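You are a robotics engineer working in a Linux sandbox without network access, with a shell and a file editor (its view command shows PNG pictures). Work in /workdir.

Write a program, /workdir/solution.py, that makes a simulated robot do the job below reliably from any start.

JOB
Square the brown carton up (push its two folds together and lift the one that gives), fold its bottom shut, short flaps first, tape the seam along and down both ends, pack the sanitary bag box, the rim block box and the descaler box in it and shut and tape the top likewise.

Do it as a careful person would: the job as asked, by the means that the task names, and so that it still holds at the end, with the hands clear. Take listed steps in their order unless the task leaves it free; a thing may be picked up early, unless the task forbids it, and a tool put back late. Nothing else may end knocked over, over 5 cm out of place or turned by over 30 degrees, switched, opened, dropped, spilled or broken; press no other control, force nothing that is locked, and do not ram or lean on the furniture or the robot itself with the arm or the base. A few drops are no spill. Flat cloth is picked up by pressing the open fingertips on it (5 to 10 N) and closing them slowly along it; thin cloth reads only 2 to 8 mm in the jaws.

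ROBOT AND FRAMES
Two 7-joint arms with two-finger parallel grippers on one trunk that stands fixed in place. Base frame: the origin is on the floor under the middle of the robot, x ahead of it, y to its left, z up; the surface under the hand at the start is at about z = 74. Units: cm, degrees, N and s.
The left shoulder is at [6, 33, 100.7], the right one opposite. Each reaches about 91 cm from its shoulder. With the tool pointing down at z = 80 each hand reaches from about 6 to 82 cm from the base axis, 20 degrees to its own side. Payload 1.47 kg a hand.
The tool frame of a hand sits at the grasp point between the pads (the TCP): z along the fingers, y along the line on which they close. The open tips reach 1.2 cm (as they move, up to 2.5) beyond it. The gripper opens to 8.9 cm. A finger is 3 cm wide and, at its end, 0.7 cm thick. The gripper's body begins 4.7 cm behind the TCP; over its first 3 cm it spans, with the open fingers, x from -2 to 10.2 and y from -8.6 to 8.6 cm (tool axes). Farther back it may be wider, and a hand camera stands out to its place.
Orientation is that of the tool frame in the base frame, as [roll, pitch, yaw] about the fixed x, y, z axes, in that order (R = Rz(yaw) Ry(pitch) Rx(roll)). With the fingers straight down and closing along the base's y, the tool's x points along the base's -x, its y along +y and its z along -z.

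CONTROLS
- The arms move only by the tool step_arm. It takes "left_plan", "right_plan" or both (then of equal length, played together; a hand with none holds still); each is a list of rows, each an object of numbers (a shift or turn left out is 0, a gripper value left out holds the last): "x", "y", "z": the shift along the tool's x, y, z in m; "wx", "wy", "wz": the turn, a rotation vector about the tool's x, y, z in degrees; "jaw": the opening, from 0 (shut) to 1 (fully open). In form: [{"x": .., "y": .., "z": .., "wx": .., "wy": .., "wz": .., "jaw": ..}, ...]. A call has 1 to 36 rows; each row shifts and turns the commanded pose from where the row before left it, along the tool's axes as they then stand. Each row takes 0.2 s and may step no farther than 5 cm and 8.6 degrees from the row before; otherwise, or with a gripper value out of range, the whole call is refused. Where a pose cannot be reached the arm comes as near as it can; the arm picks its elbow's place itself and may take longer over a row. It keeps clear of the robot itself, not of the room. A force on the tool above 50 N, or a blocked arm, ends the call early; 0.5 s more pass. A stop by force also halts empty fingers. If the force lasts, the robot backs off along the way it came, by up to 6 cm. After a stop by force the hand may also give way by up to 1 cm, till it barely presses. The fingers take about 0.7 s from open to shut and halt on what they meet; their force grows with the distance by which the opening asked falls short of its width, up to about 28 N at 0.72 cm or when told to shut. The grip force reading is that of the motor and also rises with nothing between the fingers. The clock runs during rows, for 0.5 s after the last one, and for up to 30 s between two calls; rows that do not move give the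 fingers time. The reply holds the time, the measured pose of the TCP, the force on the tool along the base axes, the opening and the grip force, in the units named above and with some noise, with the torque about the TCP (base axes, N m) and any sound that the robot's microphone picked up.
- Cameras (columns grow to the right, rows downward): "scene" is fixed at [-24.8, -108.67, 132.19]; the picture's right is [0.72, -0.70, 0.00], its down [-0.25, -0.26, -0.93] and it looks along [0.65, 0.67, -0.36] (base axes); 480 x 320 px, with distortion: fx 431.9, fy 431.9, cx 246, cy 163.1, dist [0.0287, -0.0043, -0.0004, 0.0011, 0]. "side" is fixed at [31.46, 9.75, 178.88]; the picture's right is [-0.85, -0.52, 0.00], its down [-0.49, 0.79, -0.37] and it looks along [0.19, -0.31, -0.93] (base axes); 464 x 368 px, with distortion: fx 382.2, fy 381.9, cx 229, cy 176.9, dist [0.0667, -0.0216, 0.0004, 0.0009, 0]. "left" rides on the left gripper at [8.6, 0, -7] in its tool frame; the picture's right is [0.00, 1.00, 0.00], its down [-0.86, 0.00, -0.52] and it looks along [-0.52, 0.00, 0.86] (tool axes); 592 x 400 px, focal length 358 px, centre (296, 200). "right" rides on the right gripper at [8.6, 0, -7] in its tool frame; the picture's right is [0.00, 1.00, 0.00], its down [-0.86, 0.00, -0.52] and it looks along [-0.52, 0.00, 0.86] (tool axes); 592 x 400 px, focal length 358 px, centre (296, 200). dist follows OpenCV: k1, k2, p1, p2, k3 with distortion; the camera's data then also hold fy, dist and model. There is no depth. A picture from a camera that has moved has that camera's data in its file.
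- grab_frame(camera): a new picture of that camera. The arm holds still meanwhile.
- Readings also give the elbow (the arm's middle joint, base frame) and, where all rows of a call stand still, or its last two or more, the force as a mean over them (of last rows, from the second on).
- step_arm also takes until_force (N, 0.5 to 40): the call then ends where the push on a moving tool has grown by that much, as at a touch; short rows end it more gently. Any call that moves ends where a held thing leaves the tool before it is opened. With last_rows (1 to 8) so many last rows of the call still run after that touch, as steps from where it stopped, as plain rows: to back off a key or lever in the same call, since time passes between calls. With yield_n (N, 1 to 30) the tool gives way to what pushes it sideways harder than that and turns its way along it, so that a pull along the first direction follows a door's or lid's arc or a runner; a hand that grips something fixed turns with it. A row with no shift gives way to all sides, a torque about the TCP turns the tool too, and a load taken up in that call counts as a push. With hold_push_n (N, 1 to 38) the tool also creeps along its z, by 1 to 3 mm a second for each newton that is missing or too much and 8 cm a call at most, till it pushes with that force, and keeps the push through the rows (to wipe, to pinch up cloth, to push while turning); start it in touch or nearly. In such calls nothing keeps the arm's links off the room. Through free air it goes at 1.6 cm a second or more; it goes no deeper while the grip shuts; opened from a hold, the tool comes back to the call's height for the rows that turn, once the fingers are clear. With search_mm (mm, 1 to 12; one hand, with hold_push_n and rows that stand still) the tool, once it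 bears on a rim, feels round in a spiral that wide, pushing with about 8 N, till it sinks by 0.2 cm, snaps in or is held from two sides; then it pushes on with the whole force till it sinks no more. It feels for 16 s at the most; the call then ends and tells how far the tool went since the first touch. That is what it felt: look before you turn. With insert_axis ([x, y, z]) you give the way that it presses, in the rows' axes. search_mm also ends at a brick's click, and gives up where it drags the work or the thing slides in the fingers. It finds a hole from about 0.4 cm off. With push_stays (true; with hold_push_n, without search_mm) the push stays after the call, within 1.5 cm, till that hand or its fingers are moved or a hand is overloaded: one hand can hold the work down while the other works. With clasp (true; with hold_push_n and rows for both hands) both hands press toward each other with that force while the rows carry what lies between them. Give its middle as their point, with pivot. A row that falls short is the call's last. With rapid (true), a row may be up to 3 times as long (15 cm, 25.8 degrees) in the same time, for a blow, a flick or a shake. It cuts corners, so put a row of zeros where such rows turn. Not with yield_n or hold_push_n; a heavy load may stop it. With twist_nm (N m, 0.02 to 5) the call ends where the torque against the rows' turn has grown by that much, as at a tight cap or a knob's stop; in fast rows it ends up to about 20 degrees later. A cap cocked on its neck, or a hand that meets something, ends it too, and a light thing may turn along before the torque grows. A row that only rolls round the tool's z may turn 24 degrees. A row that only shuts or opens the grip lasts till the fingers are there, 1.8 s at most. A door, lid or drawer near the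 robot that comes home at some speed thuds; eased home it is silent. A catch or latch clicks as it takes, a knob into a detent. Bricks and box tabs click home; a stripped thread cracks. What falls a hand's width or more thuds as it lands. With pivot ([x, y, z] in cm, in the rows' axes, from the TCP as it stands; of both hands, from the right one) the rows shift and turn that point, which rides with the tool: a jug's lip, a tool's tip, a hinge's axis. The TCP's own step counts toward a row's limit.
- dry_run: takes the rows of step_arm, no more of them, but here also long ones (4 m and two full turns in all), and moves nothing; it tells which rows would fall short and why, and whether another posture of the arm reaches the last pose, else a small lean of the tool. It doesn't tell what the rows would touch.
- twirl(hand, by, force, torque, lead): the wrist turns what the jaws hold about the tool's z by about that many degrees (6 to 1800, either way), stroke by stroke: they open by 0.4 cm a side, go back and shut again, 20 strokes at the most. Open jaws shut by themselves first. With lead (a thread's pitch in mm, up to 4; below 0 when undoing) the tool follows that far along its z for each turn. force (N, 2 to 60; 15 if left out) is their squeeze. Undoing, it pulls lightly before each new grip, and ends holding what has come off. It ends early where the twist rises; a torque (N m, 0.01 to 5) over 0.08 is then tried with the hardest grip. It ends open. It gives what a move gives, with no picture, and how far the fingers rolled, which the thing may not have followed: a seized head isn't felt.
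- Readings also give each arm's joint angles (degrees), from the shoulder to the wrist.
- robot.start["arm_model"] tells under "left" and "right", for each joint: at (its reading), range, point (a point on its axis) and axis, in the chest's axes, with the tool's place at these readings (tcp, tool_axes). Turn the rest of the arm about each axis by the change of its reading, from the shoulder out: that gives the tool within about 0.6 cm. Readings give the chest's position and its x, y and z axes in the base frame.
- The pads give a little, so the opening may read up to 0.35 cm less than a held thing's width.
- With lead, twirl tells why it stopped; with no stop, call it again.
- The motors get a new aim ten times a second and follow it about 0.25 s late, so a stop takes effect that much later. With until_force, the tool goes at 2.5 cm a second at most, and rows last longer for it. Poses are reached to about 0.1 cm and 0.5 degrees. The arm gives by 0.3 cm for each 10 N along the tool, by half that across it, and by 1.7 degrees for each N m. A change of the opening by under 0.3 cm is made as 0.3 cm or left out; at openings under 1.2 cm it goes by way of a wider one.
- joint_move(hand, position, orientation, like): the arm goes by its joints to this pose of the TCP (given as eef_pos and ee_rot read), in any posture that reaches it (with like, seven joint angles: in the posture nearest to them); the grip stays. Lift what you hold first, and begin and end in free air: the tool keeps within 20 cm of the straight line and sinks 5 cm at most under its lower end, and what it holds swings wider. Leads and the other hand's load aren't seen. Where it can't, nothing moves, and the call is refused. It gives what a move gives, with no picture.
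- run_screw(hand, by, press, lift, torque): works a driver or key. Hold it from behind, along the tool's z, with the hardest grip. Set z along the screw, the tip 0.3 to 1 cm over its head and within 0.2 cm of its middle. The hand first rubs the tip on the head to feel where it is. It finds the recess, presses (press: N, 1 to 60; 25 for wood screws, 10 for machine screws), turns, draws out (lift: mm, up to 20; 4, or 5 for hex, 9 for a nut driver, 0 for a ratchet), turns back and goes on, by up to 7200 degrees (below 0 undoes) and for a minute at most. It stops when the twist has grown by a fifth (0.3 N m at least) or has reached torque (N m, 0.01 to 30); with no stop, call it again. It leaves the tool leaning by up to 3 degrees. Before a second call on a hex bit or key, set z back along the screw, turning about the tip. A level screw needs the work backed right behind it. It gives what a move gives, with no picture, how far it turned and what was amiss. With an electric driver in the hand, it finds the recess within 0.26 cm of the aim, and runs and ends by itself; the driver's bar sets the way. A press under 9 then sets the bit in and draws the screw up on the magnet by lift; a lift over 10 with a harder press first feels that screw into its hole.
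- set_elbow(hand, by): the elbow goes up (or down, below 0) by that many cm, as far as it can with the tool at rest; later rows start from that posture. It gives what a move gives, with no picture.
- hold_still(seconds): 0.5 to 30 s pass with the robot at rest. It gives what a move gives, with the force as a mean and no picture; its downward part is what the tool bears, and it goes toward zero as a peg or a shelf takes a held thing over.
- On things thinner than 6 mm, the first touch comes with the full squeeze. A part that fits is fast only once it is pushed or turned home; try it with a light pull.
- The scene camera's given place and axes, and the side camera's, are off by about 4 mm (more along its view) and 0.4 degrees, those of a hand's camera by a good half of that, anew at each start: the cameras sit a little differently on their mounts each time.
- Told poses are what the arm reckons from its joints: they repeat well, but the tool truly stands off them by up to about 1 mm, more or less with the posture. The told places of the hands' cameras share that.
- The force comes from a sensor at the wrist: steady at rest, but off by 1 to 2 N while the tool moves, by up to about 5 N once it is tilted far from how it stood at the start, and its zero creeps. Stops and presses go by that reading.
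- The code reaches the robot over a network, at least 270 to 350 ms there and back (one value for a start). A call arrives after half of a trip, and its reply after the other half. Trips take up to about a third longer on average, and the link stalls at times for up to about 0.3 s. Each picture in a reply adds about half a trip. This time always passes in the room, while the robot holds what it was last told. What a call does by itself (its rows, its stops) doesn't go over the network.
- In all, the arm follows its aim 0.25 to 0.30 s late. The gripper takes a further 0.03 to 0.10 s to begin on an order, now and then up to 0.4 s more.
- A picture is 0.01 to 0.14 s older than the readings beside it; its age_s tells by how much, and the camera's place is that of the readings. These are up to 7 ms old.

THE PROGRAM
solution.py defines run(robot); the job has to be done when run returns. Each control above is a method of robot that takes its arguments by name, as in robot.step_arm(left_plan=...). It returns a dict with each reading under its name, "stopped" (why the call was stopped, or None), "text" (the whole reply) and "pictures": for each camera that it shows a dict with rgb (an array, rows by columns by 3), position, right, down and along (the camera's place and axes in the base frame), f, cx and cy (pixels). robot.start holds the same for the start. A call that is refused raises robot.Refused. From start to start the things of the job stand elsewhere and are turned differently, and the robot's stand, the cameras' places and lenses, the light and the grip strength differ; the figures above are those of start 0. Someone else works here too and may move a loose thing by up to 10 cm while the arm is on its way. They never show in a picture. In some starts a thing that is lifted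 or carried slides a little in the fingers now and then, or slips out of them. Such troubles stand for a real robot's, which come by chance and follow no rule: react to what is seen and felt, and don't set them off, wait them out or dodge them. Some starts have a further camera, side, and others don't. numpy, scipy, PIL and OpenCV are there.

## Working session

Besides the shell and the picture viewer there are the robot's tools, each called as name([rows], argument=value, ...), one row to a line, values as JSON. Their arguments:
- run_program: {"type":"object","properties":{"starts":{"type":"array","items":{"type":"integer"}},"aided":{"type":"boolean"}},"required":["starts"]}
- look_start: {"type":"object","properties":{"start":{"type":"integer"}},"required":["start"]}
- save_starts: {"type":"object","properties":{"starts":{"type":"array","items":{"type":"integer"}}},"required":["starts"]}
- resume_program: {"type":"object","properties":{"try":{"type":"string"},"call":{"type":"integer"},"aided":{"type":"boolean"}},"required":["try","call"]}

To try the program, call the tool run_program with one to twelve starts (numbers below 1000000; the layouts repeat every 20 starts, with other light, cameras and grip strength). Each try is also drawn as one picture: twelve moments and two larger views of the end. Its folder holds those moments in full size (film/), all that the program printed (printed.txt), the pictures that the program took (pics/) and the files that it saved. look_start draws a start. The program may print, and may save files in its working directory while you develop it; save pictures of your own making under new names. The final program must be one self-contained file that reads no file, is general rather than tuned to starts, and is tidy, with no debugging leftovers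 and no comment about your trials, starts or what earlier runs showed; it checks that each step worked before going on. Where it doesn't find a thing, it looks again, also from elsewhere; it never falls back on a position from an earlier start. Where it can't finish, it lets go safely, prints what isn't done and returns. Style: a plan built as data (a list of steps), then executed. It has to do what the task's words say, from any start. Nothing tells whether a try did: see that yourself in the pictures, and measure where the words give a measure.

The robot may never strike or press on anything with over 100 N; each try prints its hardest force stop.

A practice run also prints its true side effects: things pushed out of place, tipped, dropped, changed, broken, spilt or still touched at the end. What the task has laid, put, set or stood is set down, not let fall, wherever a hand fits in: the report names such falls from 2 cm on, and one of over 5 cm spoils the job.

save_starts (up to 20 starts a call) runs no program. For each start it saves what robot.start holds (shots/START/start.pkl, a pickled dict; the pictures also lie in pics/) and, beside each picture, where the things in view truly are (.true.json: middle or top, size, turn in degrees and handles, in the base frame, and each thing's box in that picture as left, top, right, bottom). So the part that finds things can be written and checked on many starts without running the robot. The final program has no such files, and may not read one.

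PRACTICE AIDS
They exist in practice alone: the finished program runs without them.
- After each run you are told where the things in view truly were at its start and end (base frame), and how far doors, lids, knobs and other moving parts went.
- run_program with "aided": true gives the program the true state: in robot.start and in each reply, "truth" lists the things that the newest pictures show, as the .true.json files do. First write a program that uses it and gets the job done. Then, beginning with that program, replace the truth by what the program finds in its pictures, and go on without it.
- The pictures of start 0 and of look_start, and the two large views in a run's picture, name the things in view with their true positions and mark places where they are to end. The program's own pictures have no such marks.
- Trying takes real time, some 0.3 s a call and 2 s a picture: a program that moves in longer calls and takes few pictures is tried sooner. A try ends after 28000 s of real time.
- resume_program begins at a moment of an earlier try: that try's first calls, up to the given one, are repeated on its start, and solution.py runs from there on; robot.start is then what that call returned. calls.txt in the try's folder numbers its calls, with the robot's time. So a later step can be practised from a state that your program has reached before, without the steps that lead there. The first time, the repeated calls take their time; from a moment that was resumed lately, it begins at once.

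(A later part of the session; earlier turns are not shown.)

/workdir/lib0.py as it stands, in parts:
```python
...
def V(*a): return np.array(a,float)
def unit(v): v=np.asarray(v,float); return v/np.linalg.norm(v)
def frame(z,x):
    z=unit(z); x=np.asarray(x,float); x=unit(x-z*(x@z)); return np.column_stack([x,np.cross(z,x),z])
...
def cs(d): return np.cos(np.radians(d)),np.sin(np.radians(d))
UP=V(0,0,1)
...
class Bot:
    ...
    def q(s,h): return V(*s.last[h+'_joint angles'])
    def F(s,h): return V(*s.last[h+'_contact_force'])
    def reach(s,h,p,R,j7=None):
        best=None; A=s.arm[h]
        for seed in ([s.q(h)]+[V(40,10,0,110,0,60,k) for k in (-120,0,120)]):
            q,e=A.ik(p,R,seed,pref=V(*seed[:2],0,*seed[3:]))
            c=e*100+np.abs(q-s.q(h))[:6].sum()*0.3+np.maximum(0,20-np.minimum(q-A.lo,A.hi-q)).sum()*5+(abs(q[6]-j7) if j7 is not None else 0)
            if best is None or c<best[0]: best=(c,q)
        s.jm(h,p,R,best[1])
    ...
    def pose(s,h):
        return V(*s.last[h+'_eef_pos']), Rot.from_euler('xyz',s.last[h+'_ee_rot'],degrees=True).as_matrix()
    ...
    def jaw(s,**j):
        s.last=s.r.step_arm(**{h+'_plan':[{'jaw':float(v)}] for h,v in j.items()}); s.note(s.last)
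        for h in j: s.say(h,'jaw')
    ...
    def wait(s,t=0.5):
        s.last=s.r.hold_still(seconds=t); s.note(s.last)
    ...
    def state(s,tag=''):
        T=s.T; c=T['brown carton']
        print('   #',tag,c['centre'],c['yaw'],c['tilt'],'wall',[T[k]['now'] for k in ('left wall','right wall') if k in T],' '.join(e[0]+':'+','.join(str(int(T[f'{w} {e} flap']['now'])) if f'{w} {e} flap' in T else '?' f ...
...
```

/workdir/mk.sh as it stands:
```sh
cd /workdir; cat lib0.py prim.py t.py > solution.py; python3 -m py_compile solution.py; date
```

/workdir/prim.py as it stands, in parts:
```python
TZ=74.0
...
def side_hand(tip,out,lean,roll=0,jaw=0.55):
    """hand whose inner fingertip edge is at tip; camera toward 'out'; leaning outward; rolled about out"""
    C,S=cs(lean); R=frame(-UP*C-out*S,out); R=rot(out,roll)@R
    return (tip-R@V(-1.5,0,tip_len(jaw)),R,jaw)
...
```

```bash
cd /workdir && cat > hv.py <<'EOF'
import pickle,numpy as np,cv2
o=pickle.load(open('runs/017_start1/hand.pkl','rb'))
ims=[]
for k,(pic,(p,R)) in enumerate(o):
    ax=0 if k==0 else 1
    S=12; us=np.arange(-14*S,14*S)/S; zs=np.arange(-30*S,4*S)/S
    U,Z=np.meshgrid(us,zs); P=p+U[...,None]*R[:,ax]+Z[...,None]*R[:,2]-np.array(pic['position'])
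    d=P@np.array(pic['along']); x=pic['cx']+pic['f']*(P@np.array(pic['right']))/d; y=pic['cy']+pic['f']*(P@np.array(pic['down']))/d
    im=cv2.remap(np.array(pic['rgb'])[...,::-1].copy(),x.astype('f4'),y.astype('f4'),cv2.INTER_CUBIC)
    im=(255*(im/255.)**0.6).astype('u1')
    for u in range(-10,15,5):
        for z in range(-30,4,5):
            cv2.circle(im,(int((u+14)*S),int((z+30)*S)),2,(0,0,255) if u and z else (0,255,0),-1)
    ims.append(im)
cv2.imwrite('v/a.png',np.hstack(ims))
EOF
python3 hv.py; python3 -c "
import json,glob,numpy as np
for s in range(20):
    T={}
    for f in glob.glob(f'shots/{s}/**/*.true.json',recursive=True):
        d=json.load(open(f))
        for t in (d if isinstance(d,list) else d.get('things',d)): T[t['name']]=t
    c=T['brown carton']; e=np.array([np.cos(np.radians(c['yaw'])),np.sin(np.radians(c['yaw']))]); m=np.array(c['centre'][:2])+8.5*e
    L=T.get('carton leaflet'); g=T.get('red tape gun')
    print(s,m.round(1),c['yaw'],L and (L['centre'],L['yaw'],L['size']),g and (g['centre'][:2],g['yaw']),[T[k]['centre'][:2] for k in T if k.endswith('box')])
"
```

```text
0 [ 49.6 -25.9] -81.0 None None [[64.4, 13.7], [39.8, 13.3], [51.5, 14.5]]
1 [ 45.  -19.7] -108.0 None ([50.7, -53.5], -4.0) [[58.8, 11.9], [33.9, 16.1], [44.2, 9.6]]
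2 [ 40.5 -15. ] -90.0 None None [[51.5, 19.0], [29.8, 15.5], [42.7, 22.7]]
3 [ 41.8 -22.5] -88.0 ([70.0, -21.2, 87.3], -88.0, [42.0, 19.3, 26.5]) ([46.8, -52.1], 6.0) [[55.2, 9.5], [28.0, 12.6], [40.5, 8.8]]
4 [ 39.7 -23.8] -84.0 None None [[52.4, 10.3], [28.5, 11.9], [39.0, 17.3]]
5 [ 47.7 -22.9] -83.0 None ([51.1, -49.4], -5.0) [[58.7, 16.7], [33.9, 13.3], [44.7, 18.6]]
6 [ 45.5 -25. ] -90.0 ([75.5, -25.0, 87.3], -90.0, [42.0, 19.3, 26.5]) None [[58.9, 6.5], [32.6, 11.9], [45.1, 6.4]]
7 [ 47.9 -20.1] -92.0 None None [[60.2, 11.7], [35.1, 10.3], [47.0, 8.4]]
8 [ 50.5 -15. ] -90.0 None None [[62.8, 22.9], [43.0, 16.7], [51.5, 18.0]]
9 [ 41.3 -28.7] -101.0 None None [[60.0, 4.9], [34.3, 7.2], [48.5, 3.6]]
10 [ 50.5 -25. ] -90.0 ([80.5, -25.0, 87.3], -90.0, [42.0, 19.3, 26.5]) None [[61.2, 4.8], [39.9, 10.3], [51.5, 8.0]]
11 [ 48.7 -24.8] -67.0 None None [[54.0, 9.2], [30.1, 13.3], [42.2, 14.7]]
12 [ 45.5 -10. ] -90.0 None None [[56.5, 24.0], [34.8, 18.9], [47.7, 21.2]]
13 [ 45.5 -30. ] -90.0 None None [[60.5, 6.5], [32.8, 2.8], [46.7, -0.1]]
14 [ 37.6 -18.2] -82.0 ([66.4, -10.8, 87.3], -86.0, [42.0, 19.3, 26.5]) None [[53.8, 19.7], [30.8, 17.2], [40.8, 20.8]]
15 [ 45.5 -30. ] -90.0 ([75.5, -30.0, 87.3], -90.0, [42.0, 19.3, 26.5]) None [[58.2, -0.6], [38.3, 3.2], [46.5, 3.0]]
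16 [ 50.7 -22.5] -53.0 None None [[63.4, 8.9], [38.1, 8.8], [49.7, 10.8]]
17 [ 40.7 -24.3] -90.0 ([70.5, -20.0, 87.3], -90.0, [42.0, 19.3, 26.5]) ([45.5, -52.9], 0.0) [[51.5, 14.0], [34.3, 8.1], [41.5, 13.0]]
18 [ 45.2 -22. ] -95.0 None None [[60.1, 8.7], [34.4, 9.9], [47.1, 8.3]]Traceback (most recent call last):
  File "<string>", line 8, in <module>
    c=T['brown carton']; e=np.array([np.cos(np.radians(c['yaw'])),np.sin(np.radians(c['yaw']))]); m=np.array(c['centre'][:2])+8.5*e
      ~^^^^^^^^^^^^^^^^
KeyError: 'brown carton'
```

View /workdir/v/a.png

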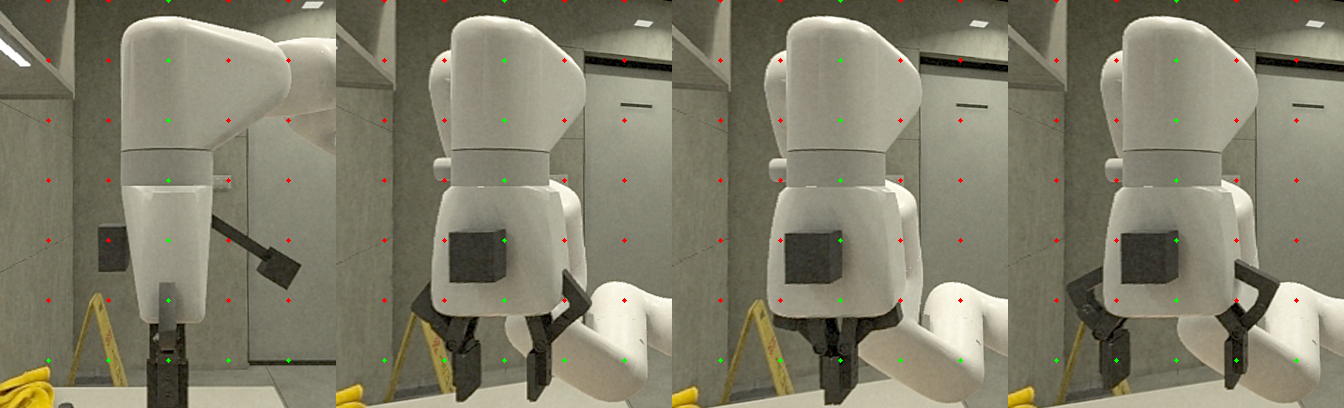

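```bash
cd /workdir
cat >> prim.py <<'EOF'
def box(b,tag='',pics=('scene',)):
    for c in pics: b.pic(c)
    T=b.T; k=V(*T['back wall']['centre']); f=V(*T['brown carton']['centre']); a=-V(*T['back wall']['axis'])
    e=V(*T['back wall']['pivot'])-k; e[2]=0; e=unit(e); C=(f+k)/2
    n=np.cross(UP,e); n=n if n@(k-f)>0 else -n
    b.state(tag+' C=%s e=%.1f a=%s'%(C,np.degrees(np.arctan2(e[1],e[0])),a))
    return V(C[0],C[1],TZ),e,n,T['left wall']['now']
def dirv(d): return V(*cs(d),0)
def frep(b,t):
    print(t,'t=%.0f'%b.last['clock'],'FL',b.F('left'),'FR',b.F('right'),'err',[float(round(np.linalg.norm(b.pose(h)[0]-b.cmd[h][0]),1)) for h in b.cmd],(b.last['stopped'] or '')[:60]); b.state()
EOF
cat > t.py <<'EOF'
def run(robot):
    b=Bot(robot); b.quiet=True
    C,e,n,th=box(b)
    ya=np.degrees(np.arctan2(e[1],e[0]))
    def pinch(C,ya,th,z,jaw=None):
        R=frame(-UP,-dirv(ya+th)); e=dirv(ya)
        return (C-12.17*e+UP*z,R,jaw),(C+12.17*e+UP*z,R,jaw)
    def go(ws,**kw):
        w=[pinch(*x) for x in ws]; b.go(left=[x[0] for x in w],right=[x[1] for x in w],**kw)
    b.go(left=(b.cmd['left'][0]+V(0,5,20),b.cmd['left'][1]),right=(b.cmd['right'][0]+V(0,-5,20),b.cmd['right'][1]))
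    l,r=pinch(C,ya,th,33); b.reach('left',*l[:2]); b.reach('right',*r[:2])
    go([(C,ya,th,33,0.6),(C,ya,th,25.4,0.6)]); frep(b,'down')
    b.jaw(left=0,right=0); frep(b,'pinch')
    W=V(45,-20,74)
    go([(C,ya,th,26.4)]+[(C+(W-C)*t,ya+(-110-ya)*t,th+(90-th)*t,26.4) for t in np.linspace(0,1,12)[1:]]); frep(b,'moved')
    go([(W,-110,t,26.4) for t in np.linspace(90,135,10)]); b.wait(1); frep(b,'over')
    go([(W,-110,t,26.4) for t in np.linspace(135,90,10)]); b.wait(1); frep(b,'back'); print(b.last['left_ft_torque'],b.last['right_ft_torque'])
    go([(W,-110,90,25.35)],step=0.5); b.jaw(left=0.5,right=0.5); go([(W,-110,90,32)]); frep(b,'rel')
    C,e,n,th=box(b)
EOF
sh mk.sh
```

```text
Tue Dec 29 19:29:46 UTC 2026
```

resume_program(try="016_start1", call=28, aided=true)

```text
start 1: the program ran to its end; ended at 93 s after 15 calls; force stops 2, the hardest at 91 N; side effects: none; picture: runs/018_start1/film.png
truly, at the start (base frame, cm): brown carton middle [47.6, -11.6, 74.2], turned -108.0 degrees; sanitary bag box middle [58.8, 11.9, 75.4], turned 88.0 degrees; brown carton inside top [43.4, -10.2, 82.8], turned -108.0 degrees; rim block box middle [33.9, 16.1, 76.0], turned 83.0 degrees; descaler box middle [44.2, 9.6, 76.3], turned 77.0 degrees; brown carton left bottom flap middle [40.2, -5.4, 74.9], turned to 0.0 degrees (shut 90.0, open 0.0); brown carton back wall middle [42.4, -27.7, 75.2], turned to 178.0 degrees (shut 90.0, open 0.0); brown carton left wall middle [48.7, -8.2, 74.9], turned to 2.0 degrees (shut 90.0, open 0.0); brown carton back bottom flap middle [33.4, -24.8, 75.2], turned to 0.0 degrees (shut 90.0, open 0.0); brown carton back top flap middle [51.3, -30.6, 75.2], turned to 0.0 degrees (shut 90.0, open 0.0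); brown carton front bottom flap middle [38.7, -8.7, 74.2], turned to 0.0 degrees (shut 90.0, open 0.0); brown carton left top flap middle [57.3, -11.0, 74.9], turned to 0.0 degrees (shut 90.0, open 0.0); brown carton front top flap middle [56.6, -14.5, 74.2], turned to 0.0 degrees (shut 90.0, open 0.0); red tape gun middle [50.7, -53.5, 76.9], turned -4.0 degrees
truly, at the end (base frame, cm): brown carton middle [36.9, -17.1, 87.6], turned -110.0 degrees; sanitary bag box middle [58.8, 11.9, 75.4], turned 88.0 degrees; brown carton inside top [45.1, -20.0, 92.1], turned -110.0 degrees; rim block box middle [33.9, 16.1, 76.0], turned 83.0 degrees; descaler box middle [44.2, 9.6, 76.3], turned 77.0 degrees; brown carton right bottom flap middle [40.9, -31.4, 96.6], turned to 0.5 degrees (shut 90.0, open 0.0); brown carton left bottom flap middle [49.3, -8.6, 96.6], turned to 0.3 degrees (shut 90.0, open 0.0); brown carton front bottom flap middle [36.9, -17.1, 97.0], turned to 0.1 degrees (shut 90.0, open 0.0); brown carton back bottom flap middle [53.2, -23.0, 97.0], turned to 0.0 degrees (shut 90.0, open 0.0); brown carton right wall middle [40.9, -31.5, 87.6], turned to 90.0 degrees (shut 90.0, open 0.0); brown carton left wall middle [49.3, -8.6, 87.6], turned to 90.0 degrees (shut 90.0, open 0.0); brown carton back wall middle [53.2, -23.0, 87.6], turned to 90.0 degrees (shut 90.0, open 0.0); brown carton right top flap middle [40.9, -31.5, 78.7], turned to -0.1 degrees (shut 90.0, open 0.0); brown carton left top flap middle [49.3, -8.5, 78.7], turned to -1.3 degrees (shut 90.0, open 0.0); brown carton front top flap middle [37.0, -17.1, 78.3], turned to 1.4 degrees (shut 90.0, open 0.0); brown carton back top flap middle [53.1, -23.0, 78.3], turned to 1.6 degrees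 (shut 90.0, open 0.0)
truly, parts that move: brown carton left bottom flap turns from 90 (shut) to 0 (open) degrees: 0 at the start, -0.1 to 1.4 on the way, 0.3 at the end; brown carton back wall turns from 90 (shut) to 0 (open) degrees: 178 at the start, 45 to 178 on the way, 90 at the end; brown carton left wall turns from 90 (shut) to 0 (open) degrees: 2 at the start, 2 to 135 on the way, 90 at the end; brown carton back bottom flap turns from 90 (shut) to 0 (open) degrees: 0 at the start, 0 to 0 on the way, 0 at the end; brown carton back top flap turns from 90 (shut) to 0 (open) degrees: 0 at the start, 0 to 1.8 on the way, 1.6 at the end; brown carton front bottom flap turns from 90 (shut) to 0 (open) degrees: 0 at the start, 0 to 0.8 on the way, 0.1 at the end; brown carton left top flap turns from 90 (shut) to 0 (open) degrees: 0 at the start, -1.4 to 0 on the way, -1.3 at the end; brown carton front top flap turns from 90 (shut) to 0 (open) degrees: 0 at the start, 0 to 1.4 on the way, 1.4 at the end
   #  C=[ 33.6 -16.6  87.6] e=-79.4 a=[-0. -0. -1.] [25.3, -14.1, 87.6] -79.0 90 wall [61.1, 61.1] b:1,0,0,0 t:-1,0,?,1
down t=74 FL [-0.4  0.  -0.1] FR [-0.1  0.3  0.3] err [0.1, 0.1] 
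   #  [25.3, -14.1, 87.6] -79.0 90 wall [61.1, 61.1] b:1,0,0,0 t:-1,0,1,1
pinch t=76 FL [-0.1  0.8 -0.1] FR [ 0.  -0.7 -0.1] err [0.1, 0.1] 
   #  [25.4, -14.0, 87.6] -79.0 90 wall [60.7, 60.7] b:0,0,0,0 t:-1,0,1,1
moved t=79 FL [ 0.3  2.1 -0.6] FR [-0.5 -2.2 -0.9] err [0.1, 0.0] 
   #  [36.9, -17.1, 88.7] -110.0 90 wall [89.9, 89.9] b:0,0,0,0 t:-1,0,1,1
over t=84 FL [-1.4  1.2 -1. ] FR [ 1.3 -0.9 -0.5] err [0.1, 0.1] 
   #  [37.2, -23.5, 88.6] -110.0 90 wall [135.0, 135.0] b:0,0,0,0 t:-1,0,1,1
back t=88 FL [ 0.9  2.7 -0.7] FR [-1.  -2.8 -0.6] err [0.1, 0.1] 
   #  [36.9, -17.1, 88.7] -110.0 90 wall [89.9, 89.9] b:0,0,0,0 t:-1,0,1,1
[0.11, -0.04, 0.0] [-0.1, 0.05, -0.01]
rel t=93 FL [ 0.1  0.  -0.1] FR [-0.3  0.   0. ] err [0.1, 0.1] 
   #  [36.9, -17.1, 87.6] -110.0 90 wall [90.0, 90.0] b:0,0,0,0 t:-1,0,1,1
   #  C=[ 45.05 -20.05  87.6 ] e=-111.0 a=[-0. -0. -1.] [36.9, -17.1, 87.6] -110.0 90 wall [90.0, 90.0] b:0,0,0,0 t:-1,0,1,1
```

```bash
cd /workdir
cat >> prim.py <<'EOF'
def flap_hand(hinge,out,phi,lean,r=7.3,gap=0.2,jaw=0):
    C,S=cs(phi); along=-out*S+UP*C; normal=out*C+UP*S
    if phi<=90-lean: return side_hand(hinge+r*along+gap*normal,out,lean,jaw=jaw)
    p,R,j=side_hand(hinge+(r-3)*along+gap*normal,out,lean,jaw=jaw)
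    return p-3*R[:,0],R,j
EOF
cat > t.py <<'EOF'
def run(robot):
    b=Bot(robot); b.quiet=True
    C,e,n,th=box(b)
    def H(phi,gap=0.2,lean=15,r=7.3): return [flap_hand(C+s*12.17*e+UP*18.3,s*e,phi,lean,r,gap) for s in (-1,1)]
    def go(ws,**kw): b.go(left=[x[0] for x in ws],right=[x[1] for x in ws],**kw)
    l,r=H(0,2,r=15); b.reach('left',*l[:2]); b.reach('right',*r[:2])
    go([H(0,2,r=15),H(0,2),H(0,0.5)]); b.wait(0.5); frep(b,'pre')
    last=0
    for phi in (20,45,70,90,110,130,110,90,70,50):
        go([H(p) for p in np.linspace(last,phi,5)[1:]]); b.wait(0.5); frep(b,str(phi)); last=phi
    b.go(**{h:(b.cmd[h][0]+UP*10,b.cmd[h][1]) for h in b.cmd}); frep(b,'rel'); b.wait(10); frep(b,'later')
    b.pic('left')
EOF
sh mk.sh
```

```text
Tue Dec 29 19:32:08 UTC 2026
```

resume_program(try="018_start1", call=43, aided=true)

```text
start 1: the program ran to its end; ended at 151 s after 28 calls; force stops 0; side effects: none; picture: runs/019_start1/film.png
truly, at the start (base frame, cm): brown carton middle [47.6, -11.6, 74.2], turned -108.0 degrees; sanitary bag box middle [58.8, 11.9, 75.4], turned 88.0 degrees; brown carton inside top [43.4, -10.2, 82.8], turned -108.0 degrees; rim block box middle [33.9, 16.1, 76.0], turned 83.0 degrees; descaler box middle [44.2, 9.6, 76.3], turned 77.0 degrees; brown carton left bottom flap middle [40.2, -5.4, 74.9], turned to 0.0 degrees (shut 90.0, open 0.0); brown carton back wall middle [42.4, -27.7, 75.2], turned to 178.0 degrees (shut 90.0, open 0.0); brown carton left wall middle [48.7, -8.2, 74.9], turned to 2.0 degrees (shut 90.0, open 0.0); brown carton back bottom flap middle [33.4, -24.8, 75.2], turned to 0.0 degrees (shut 90.0, open 0.0); brown carton back top flap middle [51.3, -30.6, 75.2], turned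 to 0.0 degrees (shut 90.0, open 0.0); brown carton front bottom flap middle [38.7, -8.7, 74.2], turned to 0.0 degrees (shut 90.0, open 0.0); brown carton left top flap middle [57.3, -11.0, 74.9], turned to 0.0 degrees (shut 90.0, open 0.0); brown carton front top flap middle [56.6, -14.5, 74.2], turned to 0.0 degrees (shut 90.0, open 0.0); red tape gun middle [50.7, -53.5, 76.9], turned -4.0 degrees
truly, at the end (base frame, cm): brown carton middle [36.9, -16.8, 87.6], turned -110.0 degrees; sanitary bag box middle [58.8, 11.9, 75.4], turned 88.0 degrees; brown carton inside top [45.1, -19.8, 92.1], turned -110.0 degrees; rim block box middle [33.9, 16.1, 76.0], turned 83.0 degrees; descaler box middle [44.2, 9.6, 76.3], turned 77.0 degrees; brown carton left bottom flap middle [47.8, -12.3, 93.9], turned to 68.0 degrees (shut 90.0, open 0.0); brown carton right bottom flap middle [42.2, -27.7, 93.8], turned to 69.7 degrees (shut 90.0, open 0.0); brown carton back bottom flap middle [53.1, -23.3, 97.0], turned to 0.0 degrees (shut 90.0, open 0.0); brown carton front bottom flap middle [36.9, -16.8, 97.0], turned to 0.1 degrees (shut 90.0, open 0.0); brown carton left wall middle [49.3, -8.6, 87.6], turned to 88.6 degrees (shut 90.0, open 0.0); brown carton right wall middle [40.8, -31.5, 87.6], turned to 88.6 degrees (shut 90.0, open 0.0); brown carton back wall middle [53.1, -23.3, 87.6], turned to 91.4 degrees (shut 90.0, open 0.0); brown carton left top flap middle [49.3, -8.5, 78.7], turned to -1.3 degrees (shut 90.0, open 0.0); brown carton right top flap middle [40.7, -31.5, 78.7], turned to -0.1 degrees (shut 90.0, open 0.0); brown carton front top flap middle [37.0, -16.9, 78.3], turned to 1.5 degrees (shut 90.0, open 0.0); brown carton back top flap middle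 [53.0, -23.2, 78.3], turned to 1.0 degrees (shut 90.0, open 0.0)
truly, parts that move: brown carton left bottom flap turns from 90 (shut) to 0 (open) degrees: 0 at the start, -0.1 to 123.3 on the way, 68 at the end; brown carton back wall turns from 90 (shut) to 0 (open) degrees: 178 at the start, 45 to 178 on the way, 91.4 at the end; brown carton left wall turns from 90 (shut) to 0 (open) degrees: 2 at the start, 2 to 135 on the way, 88.6 at the end; brown carton back bottom flap turns from 90 (shut) to 0 (open) degrees: 0 at the start, 0 to 0 on the way, 0 at the end; brown carton back top flap turns from 90 (shut) to 0 (open) degrees: 0 at the start, 0 to 1.6 on the way, 1 at the end; brown carton front bottom flap turns from 90 (shut) to 0 (open) degrees: 0 at the start, 0 to 0.1 on the way, 0.1 at the end; brown carton left top flap turns from 90 (shut) to 0 (open) degrees: 0 at the start, -1.3 to 0 on the way, -1.3 at the end; brown carton front top flap turns from 90 (shut) to 0 (open) degrees: 0 at the start, 0 to 1.7 on the way, 1.5 at the end
   #  C=[ 45.05 -20.05  87.6 ] e=-111.0 a=[-0. -0. -1.] [36.9, -17.1, 87.6] -110.0 90 wall [90.0, 90.0] b:0,0,0,0 t:-1,0,1,1
pre t=108 FL [ 0.3  0.  -0.2] FR [ 0.1 -0.1  0.2] err [0.0, 0.0] 
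   #  [36.9, -17.1, 87.6] -110.0 90 wall [90.0, 90.0] b:0,0,0,0 t:-1,0,1,1
20 t=112 FL [ 1.2  3.9 -0.2] FR [-0.8 -3.9  1.2] err [0.2, 0.1] 
   #  [37.0, -16.9, 87.6] -110.0 90 wall [89.0, 89.0] b:18,19,0,0 t:-1,0,1,1
45 t=114 FL [1.7 3.4 0.9] FR [-0.6 -3.3  1.9] err [0.2, 0.1] 
   #  [37.0, -16.9, 87.6] -110.0 90 wall [88.9, 88.9] b:43,44,0,0 t:-1,0,1,1
70 t=118 FL [0.8 2.4 1.7] FR [ 0.6 -2.   2.8] err [0.2, 0.1] 
   #  [37.0, -16.8, 87.6] -110.0 90 wall [88.9, 88.9] b:68,68,0,0 t:-1,0,1,1
90 t=120 FL [1.5 0.8 4. ] FR [-0.6 -1.6  4.6] err [0.4, 0.2] 
   #  [37.0, -16.8, 87.6] -110.0 90 wall [88.9, 88.9] b:84,87,0,0 t:-1,0,1,1
110 t=123 FL [0.4 0.5 4.1] FR [1.5 1.  4.2] err [0.4, 0.2] 
   #  [37.0, -16.8, 87.6] -110.0 90 wall [88.9, 88.9] b:104,106,0,0 t:-1,0,1,1
130 t=126 FL [ 1.  -2.3  3.2] FR [0.2 1.6 4. ] err [0.5, 0.2] 
   #  [37.0, -16.8, 87.6] -110.0 90 wall [88.8, 88.8] b:123,126,0,0 t:-1,0,1,1
110 t=129 FL [-1.2 -1.4  2.3] FR [1.  1.1 2.5] err [0.2, 0.1] 
   #  [36.9, -16.9, 87.6] -110.0 90 wall [88.6, 88.6] b:108,108,0,0 t:-1,0,1,0
90 t=132 FL [0.2 0.  1. ] FR [ 0.1 -0.1  1.4] err [0.1, 0.1] 
   #  [36.9, -16.8, 87.6] -110.0 90 wall [88.6, 88.6] b:89,89,0,0 t:-1,0,1,1
70 t=135 FL [0.4 0.  0.2] FR [ 0.1 -0.1  0.1] err [0.0, 0.0] 
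   #  [36.9, -16.8, 87.6] -110.0 90 wall [88.6, 88.6] b:69,69,0,0 t:-1,0,1,1
50 t=138 FL [ 0.   0.  -0.3] FR [ 0.3  0.  -0.1] err [0.1, 0.1] 
   #  [36.9, -16.8, 87.6] -110.0 90 wall [88.6, 88.6] b:68,69,0,0 t:-1,0,1,1
rel t=140 FL [-0.1 -0.4  0.1] FR [ 0.1 -0.3  0.1] err [0.1, 0.1] 
   #  [36.9, -16.8, 87.6] -110.0 90 wall [88.6, 88.6] b:68,69,0,0 t:-1,0,1,1
later t=151 FL [ 0.   0.  -0.4] FR [ 0.2 -0.3  0.1] err [0.1, 0.1] 
   #  [36.9, -16.8, 87.6] -110.0 90 wall [88.6, 88.6] b:68,69,0,0 t:-1,0,1,1
```

```bash
cd /workdir && sed -n '/^def run/,$p' runs/011_start1/solution.py; sed -n '/^def run/,$p' runs/009_start1/solution.py; cat ikt.py; wc -l runs/019_start1/calls.txt
```

```text
def run(robot):
    b=Bot(robot); b.quiet=True; b.pic('scene')
    g=V(50.7,-53.5,76.9); u=V(*cs(-4),0); v=np.cross(UP,u); G0=np.column_stack([u,v,UP])
    R=rot(v,-20)@frame(-UP,-u); p=g-5.0*u-1.8*v+0.5*UP
    pg=G0.T@(p-g); Rg=G0.T@R
    def hold(roller,t,n):
        w=np.cross(UP,t); C,S=cs(n); U=C*UP-S*t
        G=np.column_stack([U,np.cross(w,U),w]); return (roller+G@(pg-V(14.15,-5.05,0)),G@Rg)
    def rep(s=''): print(s,b.pose('right')[0],b.F('right')-F0,b.T['brown carton']['centre'],b.last['stopped'] and b.last['stopped'][:20], [k for k in b.T if 'tape' in k and 'gun' not in k], [l for l in b.last['text'].split('\n') if 'ound' in l or 'hear' in l])
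    R=frame((0,-1,-0.45),UP); b.reach('left',V(47,8,87),R)
    F0=b.F('right')
    for n,P,t in ((215,V(52,-30,0),V(-1,0,0)),(140,V(54,-22,0),V(-1,0,0)),(205,V(56,-11,0),V(-.95,.31,0))):
        b.go(right=hold(P+V(0,0,79),t,n)); b.wait(); F0=b.F('right')
        b.go(right=hold(P+V(0,0,75),t,n),until_force=3,step=0.5); rep('touch')
        p,R=b.cmd['right']
        b.go(right=(p-0.8*UP,R)); rep('press'); b.wait(1.5)
        for k in range(1,4):
            b.go(right=(p-0.8*UP+t*3*k,R),step=0.7); rep('roll')
        b.go(right=(p+3*UP+t*9,R),step=0.7); rep('lift')
        b.pic('left')
def run(robot):
    b=Bot(robot); b.pic('side')
    g=V(50.7,-53.5,76.9); u=V(*cs(-4),0); v=np.cross(UP,u); G0=np.column_stack([u,v,UP])
    beta=20
    R=rot(v,-beta)@frame(-UP,-u); p=g-5.0*u-1.8*v+0.5*UP
    b.go(right=(p-12*R[:,2],R,0.5)); b.wait(); print(b.F('right'),b.last['right_ft_torque'])
    b.go(right=(p,R),step=2); b.jaw(right=0); b.pic('right')
    b.go(right=(p+15*UP,R),step=2); b.wait(); print(b.F('right'),b.last['right_ft_torque'],b.T['red tape gun']); b.pic('right')
    pg=G0.T@(p-g); Rg=G0.T@R
    def hold(roller,t,n):
        # travel t, normal UP, n = normal's angle in gun frame
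        w=np.cross(UP,t); C,S=cs(n); U=C*UP-S*t; W=np.cross(U,np.cross(w,U))
        G=np.column_stack([U,np.cross(w,U),w]); return (roller+G@(pg-V(14.15,-5.05,0)),G@Rg)
    t=V(-1,0,0)
    b.go(right=hold(V(45,-28,90),t,175)); b.wait(); print(b.F('right'),b.last['right_ft_torque'],b.T['red tape gun']); b.pic('right'); b.pic('scene')
    b.look('left',V(45,-28,90),(0,-1,-0.4),35,x=(0,0,1))
from lib0 import *
A={h:Arm(m) for h,m in MODEL.items()}
def best(h,p,R,n=14):
    rng=np.random.default_rng(0); out=[]
    for k in range(n):
        s=V(rng.uniform(-30,100),rng.uniform(-30,50),rng.uniform(-60,60),rng.uniform(50,140),rng.uniform(-120,120),rng.uniform(-60,120),rng.uniform(-150,150))
        q,e=A[h].ik(p,R,s,it=80)
        if e<0.1: out.append((np.minimum(q-A[h].lo,A[h].hi-q).min(),q,A[h].fk(q)[2]))
    out.sort(key=lambda t:-t[0]); return out
if __name__=='__main__':
  for h,p,R in [('right',V(50,-20,95),frame((0,1,0),UP)),('right',V(30,-20,95),frame((0,1,0),(-1,0,1))),('right',V(58,-20,108),frame((0,1,0),UP)),('left',V(36,-5,83),frame((1,0,0),UP)),('left',V(36,-5,83),frame((1,0,-0.5),UP))]:
    print(h,p)
    for m,q,P in best(h,p,R)[:3]: print('  ',int(m),q.round(),'elbow',P[3].round(),'wrist',P[5].round())
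71 runs/019_start1/calls.txt
```

```bash
cd /workdir
cat > t.py <<'EOF'
def run(robot):
    b=Bot(robot); b.quiet=True
    C,e,n,th=box(b)
    def go(ws,**kw): b.go(left=[x[0] for x in ws],right=[x[1] for x in ws],**kw)
    def pinch(ya,z,jaw=None):
        e=dirv(ya); n=np.cross(UP,e)
        return (C-8.67*n-7*e+UP*z,frame(-UP,-e),jaw),(C+8.67*n+7*e+UP*z,frame(-UP,e),jaw)
    l,r=pinch(-110,34)
    b.go(left=(b.cmd['left'][0]+V(0,10,8),b.cmd['left'][1]),right=(b.cmd['right'][0]+V(0,-10,8),b.cmd['right'][1]))
    go([pinch(-110,34,0.5),pinch(-110,25.8,0.5)]); b.jaw(left=0,right=0); frep(b,'pinch')
    go([pinch(-110,26.6)]+[pinch(a,26.6) for a in np.linspace(-110,-160,11)]); go([pinch(-160,25.75)],step=0.5); frep(b,'turned')
    b.jaw(left=0.4,right=0.4); go([pinch(-160,33)]); 
    C,e,n,th=box(b); e=dirv(-160); n=np.cross(UP,e)
    def H(phi,gap=0.2,lean=15,r=7.3): return [flap_hand(C+s*8.67*n+UP*18.7+(6*e if s<0 else -6*e),s*n,phi,lean if s>0 else min(15,max(0,(90-phi)/2)),r,gap) for s in (-1,1)]
    go([H(0,3,r=15),H(0,3),H(0,0.5)]); b.wait(0.5); frep(b,'pre'); print(b.q('left'),b.q('right'))
    last=0
    for phi in (30,60,80,90):
        go([H(p) for p in np.linspace(last,phi,5)[1:]]); b.wait(0.5); frep(b,str(phi)); last=phi
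    b.pic('left'); b.pic('right'); b.pic('scene')
EOF
sh mk.sh
```

```text
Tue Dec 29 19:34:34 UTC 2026
```

resume_program(try="019_start1", call=71, aided=true)

```text
start 1: the program ran to its end; ended at 184 s after 22 calls; force stops 3, the hardest at 64 N; side effects: stock carton back bottom is still touched; stock carton front bottom is still touched; picture: runs/020_start1/film.png
truly, at the start (base frame, cm): brown carton middle [47.6, -11.6, 74.2], turned -108.0 degrees; sanitary bag box middle [58.8, 11.9, 75.4], turned 88.0 degrees; brown carton inside top [43.4, -10.2, 82.8], turned -108.0 degrees; rim block box middle [33.9, 16.1, 76.0], turned 83.0 degrees; descaler box middle [44.2, 9.6, 76.3], turned 77.0 degrees; brown carton left bottom flap middle [40.2, -5.4, 74.9], turned to 0.0 degrees (shut 90.0, open 0.0); brown carton back wall middle [42.4, -27.7, 75.2], turned to 178.0 degrees (shut 90.0, open 0.0); brown carton left wall middle [48.7, -8.2, 74.9], turned to 2.0 degrees (shut 90.0, open 0.0); brown carton back bottom flap middle [33.4, -24.8, 75.2], turned to 0.0 degrees (shut 90.0, open 0.0); brown carton back top flap middle [51.3, -30.6, 75.2], turned to 0.0 degrees (shut 90.0, open 0.0); brown carton front bottom flap middle [38.7, -8.7, 74.2], turned to 0.0 degrees (shut 90.0, open 0.0); brown carton left top flap middle [57.3, -11.0, 74.9], turned to 0.0 degrees (shut 90.0, open 0.0); brown carton front top flap middle [56.6, -14.5, 74.2], turned to 0.0 degrees (shut 90.0, open 0.0); red tape gun middle [50.7, -53.5, 76.9], turned -4.0 degrees
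truly, at the end (base frame, cm): brown carton middle [37.7, -18.7, 87.7], turned -114.0 degrees; sanitary bag box middle [58.8, 11.9, 75.4], turned 88.0 degrees; rim block box middle [33.9, 16.1, 76.0], turned 83.0 degrees; descaler box middle [44.2, 9.6, 76.3], turned 77.0 degrees; brown carton front bottom flap middle [37.6, -18.6, 97.0], turned to 5.7 degrees (shut 90.0, open 0.0); brown carton back bottom flap middle [52.6, -25.4, 98.0], turned to 6.1 degrees (shut 90.0, open 0.0); brown carton back wall middle [53.6, -25.8, 88.7], turned to 90.3 degrees (shut 90.0, open 0.0); brown carton right bottom flap middle [42.0, -29.5, 94.3], turned to 70.0 degrees (shut 90.0, open 0.0); brown carton left bottom flap middle [48.6, -14.6, 94.4], turned to 68.6 degrees (shut 90.0, open 0.0); brown carton right wall middle [40.7, -33.4, 88.2], turned to 89.7 degrees (shut 90.0, open 0.0); brown carton left wall middle [50.6, -11.1, 88.2], turned to 89.7 degrees (shut 90.0, open 0.0); brown carton front top flap middle [38.3, -18.9, 78.3], turned to 0.6 degrees (shut 90.0, open 0.0); brown carton back top flap middle [54.1, -26.0, 79.3], turned to -0.6 degrees (shut 90.0, open 0.0); brown carton right top flap middle [41.2, -33.6, 79.2], turned to -0.1 degrees (shut 90.0, open 0.0); brown carton left top flap middle [51.1, -11.2, 79.2], turned to -1.3 degrees (shut 90.0, open 0.0); carton leaflet middle [85.5, -29.7, 87.3], turned -88.0 degrees
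truly, parts that move: brown carton left bottom flap turns from 90 (shut) to 0 (open) degrees: 0 at the start, 0 to 123.3 on the way, 68.6 at the end; brown carton back wall turns from 90 (shut) to 0 (open) degrees: 178 at the start, 90 to 178 on the way, 90.3 at the end; brown carton left wall turns from 90 (shut) to 0 (open) degrees: 2 at the start, 2 to 90 on the way, 89.7 at the end; brown carton back bottom flap turns from 90 (shut) to 0 (open) degrees: 0 at the start, 0 to 6.8 on the way, 6.1 at the end; brown carton back top flap turns from 90 (shut) to 0 (open) degrees: 0 at the start, -0.6 to 1.9 on the way, -0.6 at the end; brown carton front bottom flap turns from 90 (shut) to 0 (open) degrees: 0 at the start, -0.2 to 6.6 on the way, 5.7 at the end; brown carton left top flap turns from 90 (shut) to 0 (open) degrees: 0 at the start, -1.3 to 0 on the way, -1.3 at the end; brown carton front top flap turns from 90 (shut) to 0 (open) degrees: 0 at the start, -1.4 to 1.7 on the way, 0.6 at the end
   #  C=[ 45.   -20.05  87.6 ] e=-111.6 a=[-0. -0. -1.] [36.9, -16.8, 87.6] -110.0 90 wall [88.6, 88.6] b:68,69,0,0 t:-1,0,1,1
pinch t=159 FL [ 0.2  0.1 -0.2] FR [-0.1  0.1  0. ] err [0.1, 0.1] 
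   #  [36.9, -16.8, 87.7] -110.0 90 wall [88.1, 88.1] b:68,69,0,0 t:-1,0,1,0
turned t=163 FL [ 0.1  0.6 -0.8] FR [-0.1 -0.3  1.1] err [0.1, 0.1] 
   #  [42.3, -11.8, 87.7] -160.0 90 wall [87.9, 87.9] b:67,69,0,0 t:-1,0,1,0
   #  C=[ 45.1  -20.05  87.6 ] e=-161.1 a=[-0. -0. -1.] [42.4, -11.8, 87.6] -160.0 90 wall [87.9, 87.9] b:67,69,0,0 t:-1,0,1,0
pre t=172 FL [ 0.3  0.1 -0.1] FR [-0.1  0.1  0. ] err [0.1, 0.1] 
   #  [42.4, -11.8, 87.6] -160.0 90 wall [87.9, 87.9] b:67,69,0,0 t:-1,0,1,0
[ 43.7   0.3  11.3 112.3   5.2  53.1 162.5] [ 22.6   6.7 -25.3 101.   16.6  79.4  63.1]
30 t=175 FL [-27.1  17.5  12.8] FR [ 27.4 -15.7   4.3] err [1.8, 2.1] 
   #  [40.0, -13.7, 87.6] -144.0 90 wall [89.9, 89.8] b:68,69,6,6 t:-1,0,0,1
60 t=177 FL [-1.8  0.6 -0.6] FR [ 1.6 -0.5  0.8] err [0.1, 0.2] 
   #  [38.3, -15.7, 87.6] -130.0 90 wall [89.3, 89.3] b:68,69,4,5 t:-1,0,-1,1
80 t=180 FL [-2.7  0.1 -0.9] FR [ 3.1 -0.5 -0.5] err [0.1, 0.1] 
   #  [37.5, -17.5, 87.6] -120.0 90 wall [89.8, 89.8] b:68,70,5,6 t:-1,0,0,0
90 t=183 FL [-3.3  0.2 -1.1] FR [ 3.4  0.  -0.5] err [0.1, 0.1] 
   #  [37.7, -18.7, 87.7] -114.0 87 wall [89.7, 89.7] b:68,70,5,6 t:-1,0,0,0
```

```bash
cd /workdir
cat > t.py <<'EOF'
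def run(robot):
    b=Bot(robot); b.quiet=True
    C,e,n,th=box(b); e=dirv(-110)
    def go(ws,**kw): b.go(left=[x[0] for x in ws],right=[x[1] for x in ws],**kw)
    def H(phi,gap=0.2,lean=15,r=7.3): return [flap_hand(C+s*12.17*e+UP*18.3,s*e,phi,lean,r,gap) for s in (-1,1)]
    go([H(p) for p in np.linspace(50,130,9)]+[H(140,lean=10),H(150,lean=6),H(158,lean=4)]); frep(b,'over')
    go([H(150,lean=6),H(140,lean=10)]+[H(p) for p in np.linspace(130,80,6)])
    b.go(**{h:(b.cmd[h][0]+UP*15,b.cmd[h][1]) for h in b.cmd}); frep(b,'rel')
    def pinch(ya,z,jaw=None):
        e=dirv(ya); n=np.cross(UP,e)
        return (C-8.67*n-7*e+UP*z,frame(-UP,-e),jaw),(C+8.67*n+7*e+UP*z,frame(-UP,e),jaw)
    go([pinch(-110,34,0.5),pinch(-110,25.8,0.5)]); b.jaw(left=0,right=0); frep(b,'pinch')
    go([pinch(-110,26.6)]+[pinch(a,26.6) for a in np.linspace(-110,-160,11)]); go([pinch(-160,25.75)],step=0.5); frep(b,'turned')
    b.jaw(left=0.4,right=0.4); go([pinch(-160,33)]); 
    C,e,n,th=box(b); e=dirv(-160); n=np.cross(UP,e)
    def H(phi,gap=0.2,lean=15,r=7.3): return [flap_hand(C+s*8.67*n+UP*18.7+(5.5*e if s<0 else -5.5*e),s*n,phi,lean if s>0 else min(15,max(0,(90-phi)/2)),r,gap) for s in (-1,1)]
    go([H(0,3,r=15),H(0,3),H(0,0.5)]); b.wait(0.5); frep(b,'pre')
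    last=0
    for phi in (30,60,80,92):
        go([H(p) for p in np.linspace(last,phi,5)[1:]]); b.wait(0.5); frep(b,str(phi)); last=phi
        if b.T['front bottom flap']['now']<phi-15: break
    b.pic('left'); b.pic('right'); b.pic('scene')
EOF
sh mk.sh
```

```text
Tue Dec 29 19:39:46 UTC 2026
```

resume_program(try="019_start1", call=71, aided=true)

```text
start 1: the program ran to its end; ended at 184 s after 20 calls; force stops 1, the hardest at 55 N; side effects: stock carton back bottom is still touched; stock carton front bottom is still touched; picture: runs/021_start1/film.png
truly, at the start (base frame, cm): brown carton middle [47.6, -11.6, 74.2], turned -108.0 degrees; sanitary bag box middle [58.8, 11.9, 75.4], turned 88.0 degrees; brown carton inside top [43.4, -10.2, 82.8], turned -108.0 degrees; rim block box middle [33.9, 16.1, 76.0], turned 83.0 degrees; descaler box middle [44.2, 9.6, 76.3], turned 77.0 degrees; brown carton left bottom flap middle [40.2, -5.4, 74.9], turned to 0.0 degrees (shut 90.0, open 0.0); brown carton back wall middle [42.4, -27.7, 75.2], turned to 178.0 degrees (shut 90.0, open 0.0); brown carton left wall middle [48.7, -8.2, 74.9], turned to 2.0 degrees (shut 90.0, open 0.0); brown carton back bottom flap middle [33.4, -24.8, 75.2], turned to 0.0 degrees (shut 90.0, open 0.0); brown carton back top flap middle [51.3, -30.6, 75.2], turned to 0.0 degrees (shut 90.0, open 0.0); brown carton front bottom flap middle [38.7, -8.7, 74.2], turned to 0.0 degrees (shut 90.0, open 0.0); brown carton left top flap middle [57.3, -11.0, 74.9], turned to 0.0 degrees (shut 90.0, open 0.0); brown carton front top flap middle [56.6, -14.5, 74.2], turned to 0.0 degrees (shut 90.0, open 0.0); red tape gun middle [50.7, -53.5, 76.9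], turned -4.0 degrees
truly, at the end (base frame, cm): brown carton middle [39.4, -14.9, 87.6], turned -138.0 degrees; sanitary bag box middle [58.8, 11.9, 75.4], turned 88.0 degrees; rim block box middle [33.9, 16.1, 76.0], turned 83.0 degrees; descaler box middle [44.2, 9.6, 76.3], turned 77.0 degrees; brown carton front bottom flap middle [40.3, -15.9, 96.8], turned to 19.0 degrees (shut 90.0, open 0.0); brown carton back bottom flap middle [50.1, -26.7, 96.8], turned to 18.4 degrees (shut 90.0, open 0.0); brown carton right bottom flap middle [39.4, -26.6, 92.9], turned to 82.4 degrees (shut 90.0, open 0.0); brown carton left bottom flap middle [51.1, -16.0, 92.9], turned to 82.6 degrees (shut 90.0, open 0.0); brown carton back wall middle [51.1, -27.7, 87.6], turned to 90.1 degrees (shut 90.0, open 0.0); brown carton right wall middle [36.2, -29.5, 87.6], turned to 89.9 degrees (shut 90.0, open 0.0); brown carton left wall middle [54.3, -13.1, 87.6], turned to 89.9 degrees (shut 90.0, open 0.0); brown carton front top flap middle [39.3, -14.8, 78.3], turned to -1.6 degrees (shut 90.0, open 0.0); brown carton back top flap middle [51.0, -27.6, 78.3], turned to 1.8 degrees (shut 90.0, open 0.0); brown carton right top flap middle [36.2, -29.5, 78.7], turned to -0.1 degrees (shut 90.0, open 0.0); brown carton left top flap middle [54.3, -13.1, 78.7], turned to -1.3 degrees (shut 90.0, open 0.0); carton leaflet middle [85.5, -29.7, 87.3], turned -88.0 degrees
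truly, parts that move: brown carton left bottom flap turns from 90 (shut) to 0 (open) degrees: 0 at the start, 0 to 152.4 on the way, 82.6 at the end; brown carton back wall turns from 90 (shut) to 0 (open) degrees: 178 at the start, 90.1 to 178 on the way, 90.1 at the end; brown carton left wall turns from 90 (shut) to 0 (open) degrees: 2 at the start, 2 to 89.9 on the way, 89.9 at the end; brown carton back bottom flap turns from 90 (shut) to 0 (open) degrees: 0 at the start, -0.2 to 18.4 on the way, 18.4 at the end; brown carton back top flap turns from 90 (shut) to 0 (open) degrees: 0 at the start, 0 to 1.8 on the way, 1.8 at the end; brown carton front bottom flap turns from 90 (shut) to 0 (open) degrees: 0 at the start, 0 to 19 on the way, 19 at the end; brown carton left top flap turns from 90 (shut) to 0 (open) degrees: 0 at the start, -1.3 to 0 on the way, -1.3 at the end; brown carton front top flap turns from 90 (shut) to 0 (open) degrees: 0 at the start, -1.6 to 1.5 on the way, -1.6 at the end
   #  C=[ 45.   -20.05  87.6 ] e=-111.6 a=[-0. -0. -1.] [36.9, -16.8, 87.6] -110.0 90 wall [88.6, 88.6] b:68,69,0,0 t:-1,0,1,1
over t=155 FL [-0.9 -2.5  2.8] FR [1.1 2.7 3.3] err [0.4, 0.2] 
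   #  [36.9, -16.8, 87.6] -110.0 90 wall [88.1, 88.1] b:152,154,0,0 t:-1,0,1,1
rel t=160 FL [-0.2  0.2 -0.3] FR [ 0.1 -0.1  0.1] err [0.1, 0.1] 
   #  [36.9, -16.8, 87.6] -110.0 90 wall [88.1, 88.1] b:80,81,0,0 t:-1,0,1,1
pinch t=163 FL [-0.5  0.5 -0.1] FR [ 0.5 -0.4  0. ] err [0.0, 0.1] 
   #  [36.9, -16.8, 87.6] -110.0 90 wall [87.9, 87.9] b:80,81,0,0 t:-1,0,1,1
turned t=168 FL [ 0.1  1.2 -0.3] FR [ 0.6 -1.3 -0.1] err [0.1, 0.1] 
   #  [42.3, -11.8, 87.6] -160.0 90 wall [87.7, 87.7] b:80,81,0,0 t:-1,0,1,0
   #  C=[ 45.   -20.05  87.6 ] e=-160.7 a=[-0. -0. -1.] [42.3, -11.8, 87.6] -160.0 90 wall [88.0, 88.0] b:80,81,0,0 t:-1,0,1,0
pre t=176 FL [ 0.2  0.1 -0.5] FR [ 0.1 -0.2  0.1] err [0.1, 0.1] 
   #  [42.3, -11.8, 87.6] -160.0 90 wall [88.0, 88.0] b:80,81,0,0 t:-1,0,1,0
30 t=179 FL [-14.2   9.9   8.4] FR [ 14.4 -10.6   4.3] err [0.9, 1.3] 
   #  [41.0, -12.8, 87.6] -152.0 90 wall [89.9, 89.9] b:81,82,18,18 t:-1,0,0,0
60 t=182 FL [-3.6  2.5  2.5] FR [ 3.7 -1.6  1.6] err [0.0, 0.0] 
   #  [39.4, -14.9, 87.6] -138.0 90 wall [89.9, 89.9] b:82,82,19,18 t:-1,0,-1,1
```

```bash
cd /workdir && cat > t.py <<'EOF'
def run(robot):
    b=Bot(robot); b.quiet=True
    C,e,n,th=box(b); e=dirv(-110)
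    def go(ws,**kw): b.go(left=[x[0] for x in ws],right=[x[1] for x in ws],**kw)
    def H(phi,gap=0.2,r=7.3): return [flap_hand(C+s*12.17*e+UP*18.3,s*e,phi,np.interp(phi,[130,158],[15,4]),r,gap) for s in (-1,1)]
    def rep(t): print(t,'t=%.0f'%b.last['clock'],np.linalg.norm(b.F('left')).round(1),np.linalg.norm(b.F('right')).round(1),b.T['left bottom flap']['now'],b.T['right bottom flap']['now'])
    for top,T in ((130,(0.5,10,20)),(158,(0.5,3,10,10))):
        go([H(p) for p in np.linspace(60,top,11)])
        for t in T: b.wait(t); rep('hold')
        go([H(p) for p in np.linspace(top,60,11)]); rep('rel'); b.wait(3); rep('rel')
EOF
sh mk.sh
```

```text
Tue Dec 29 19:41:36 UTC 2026
```

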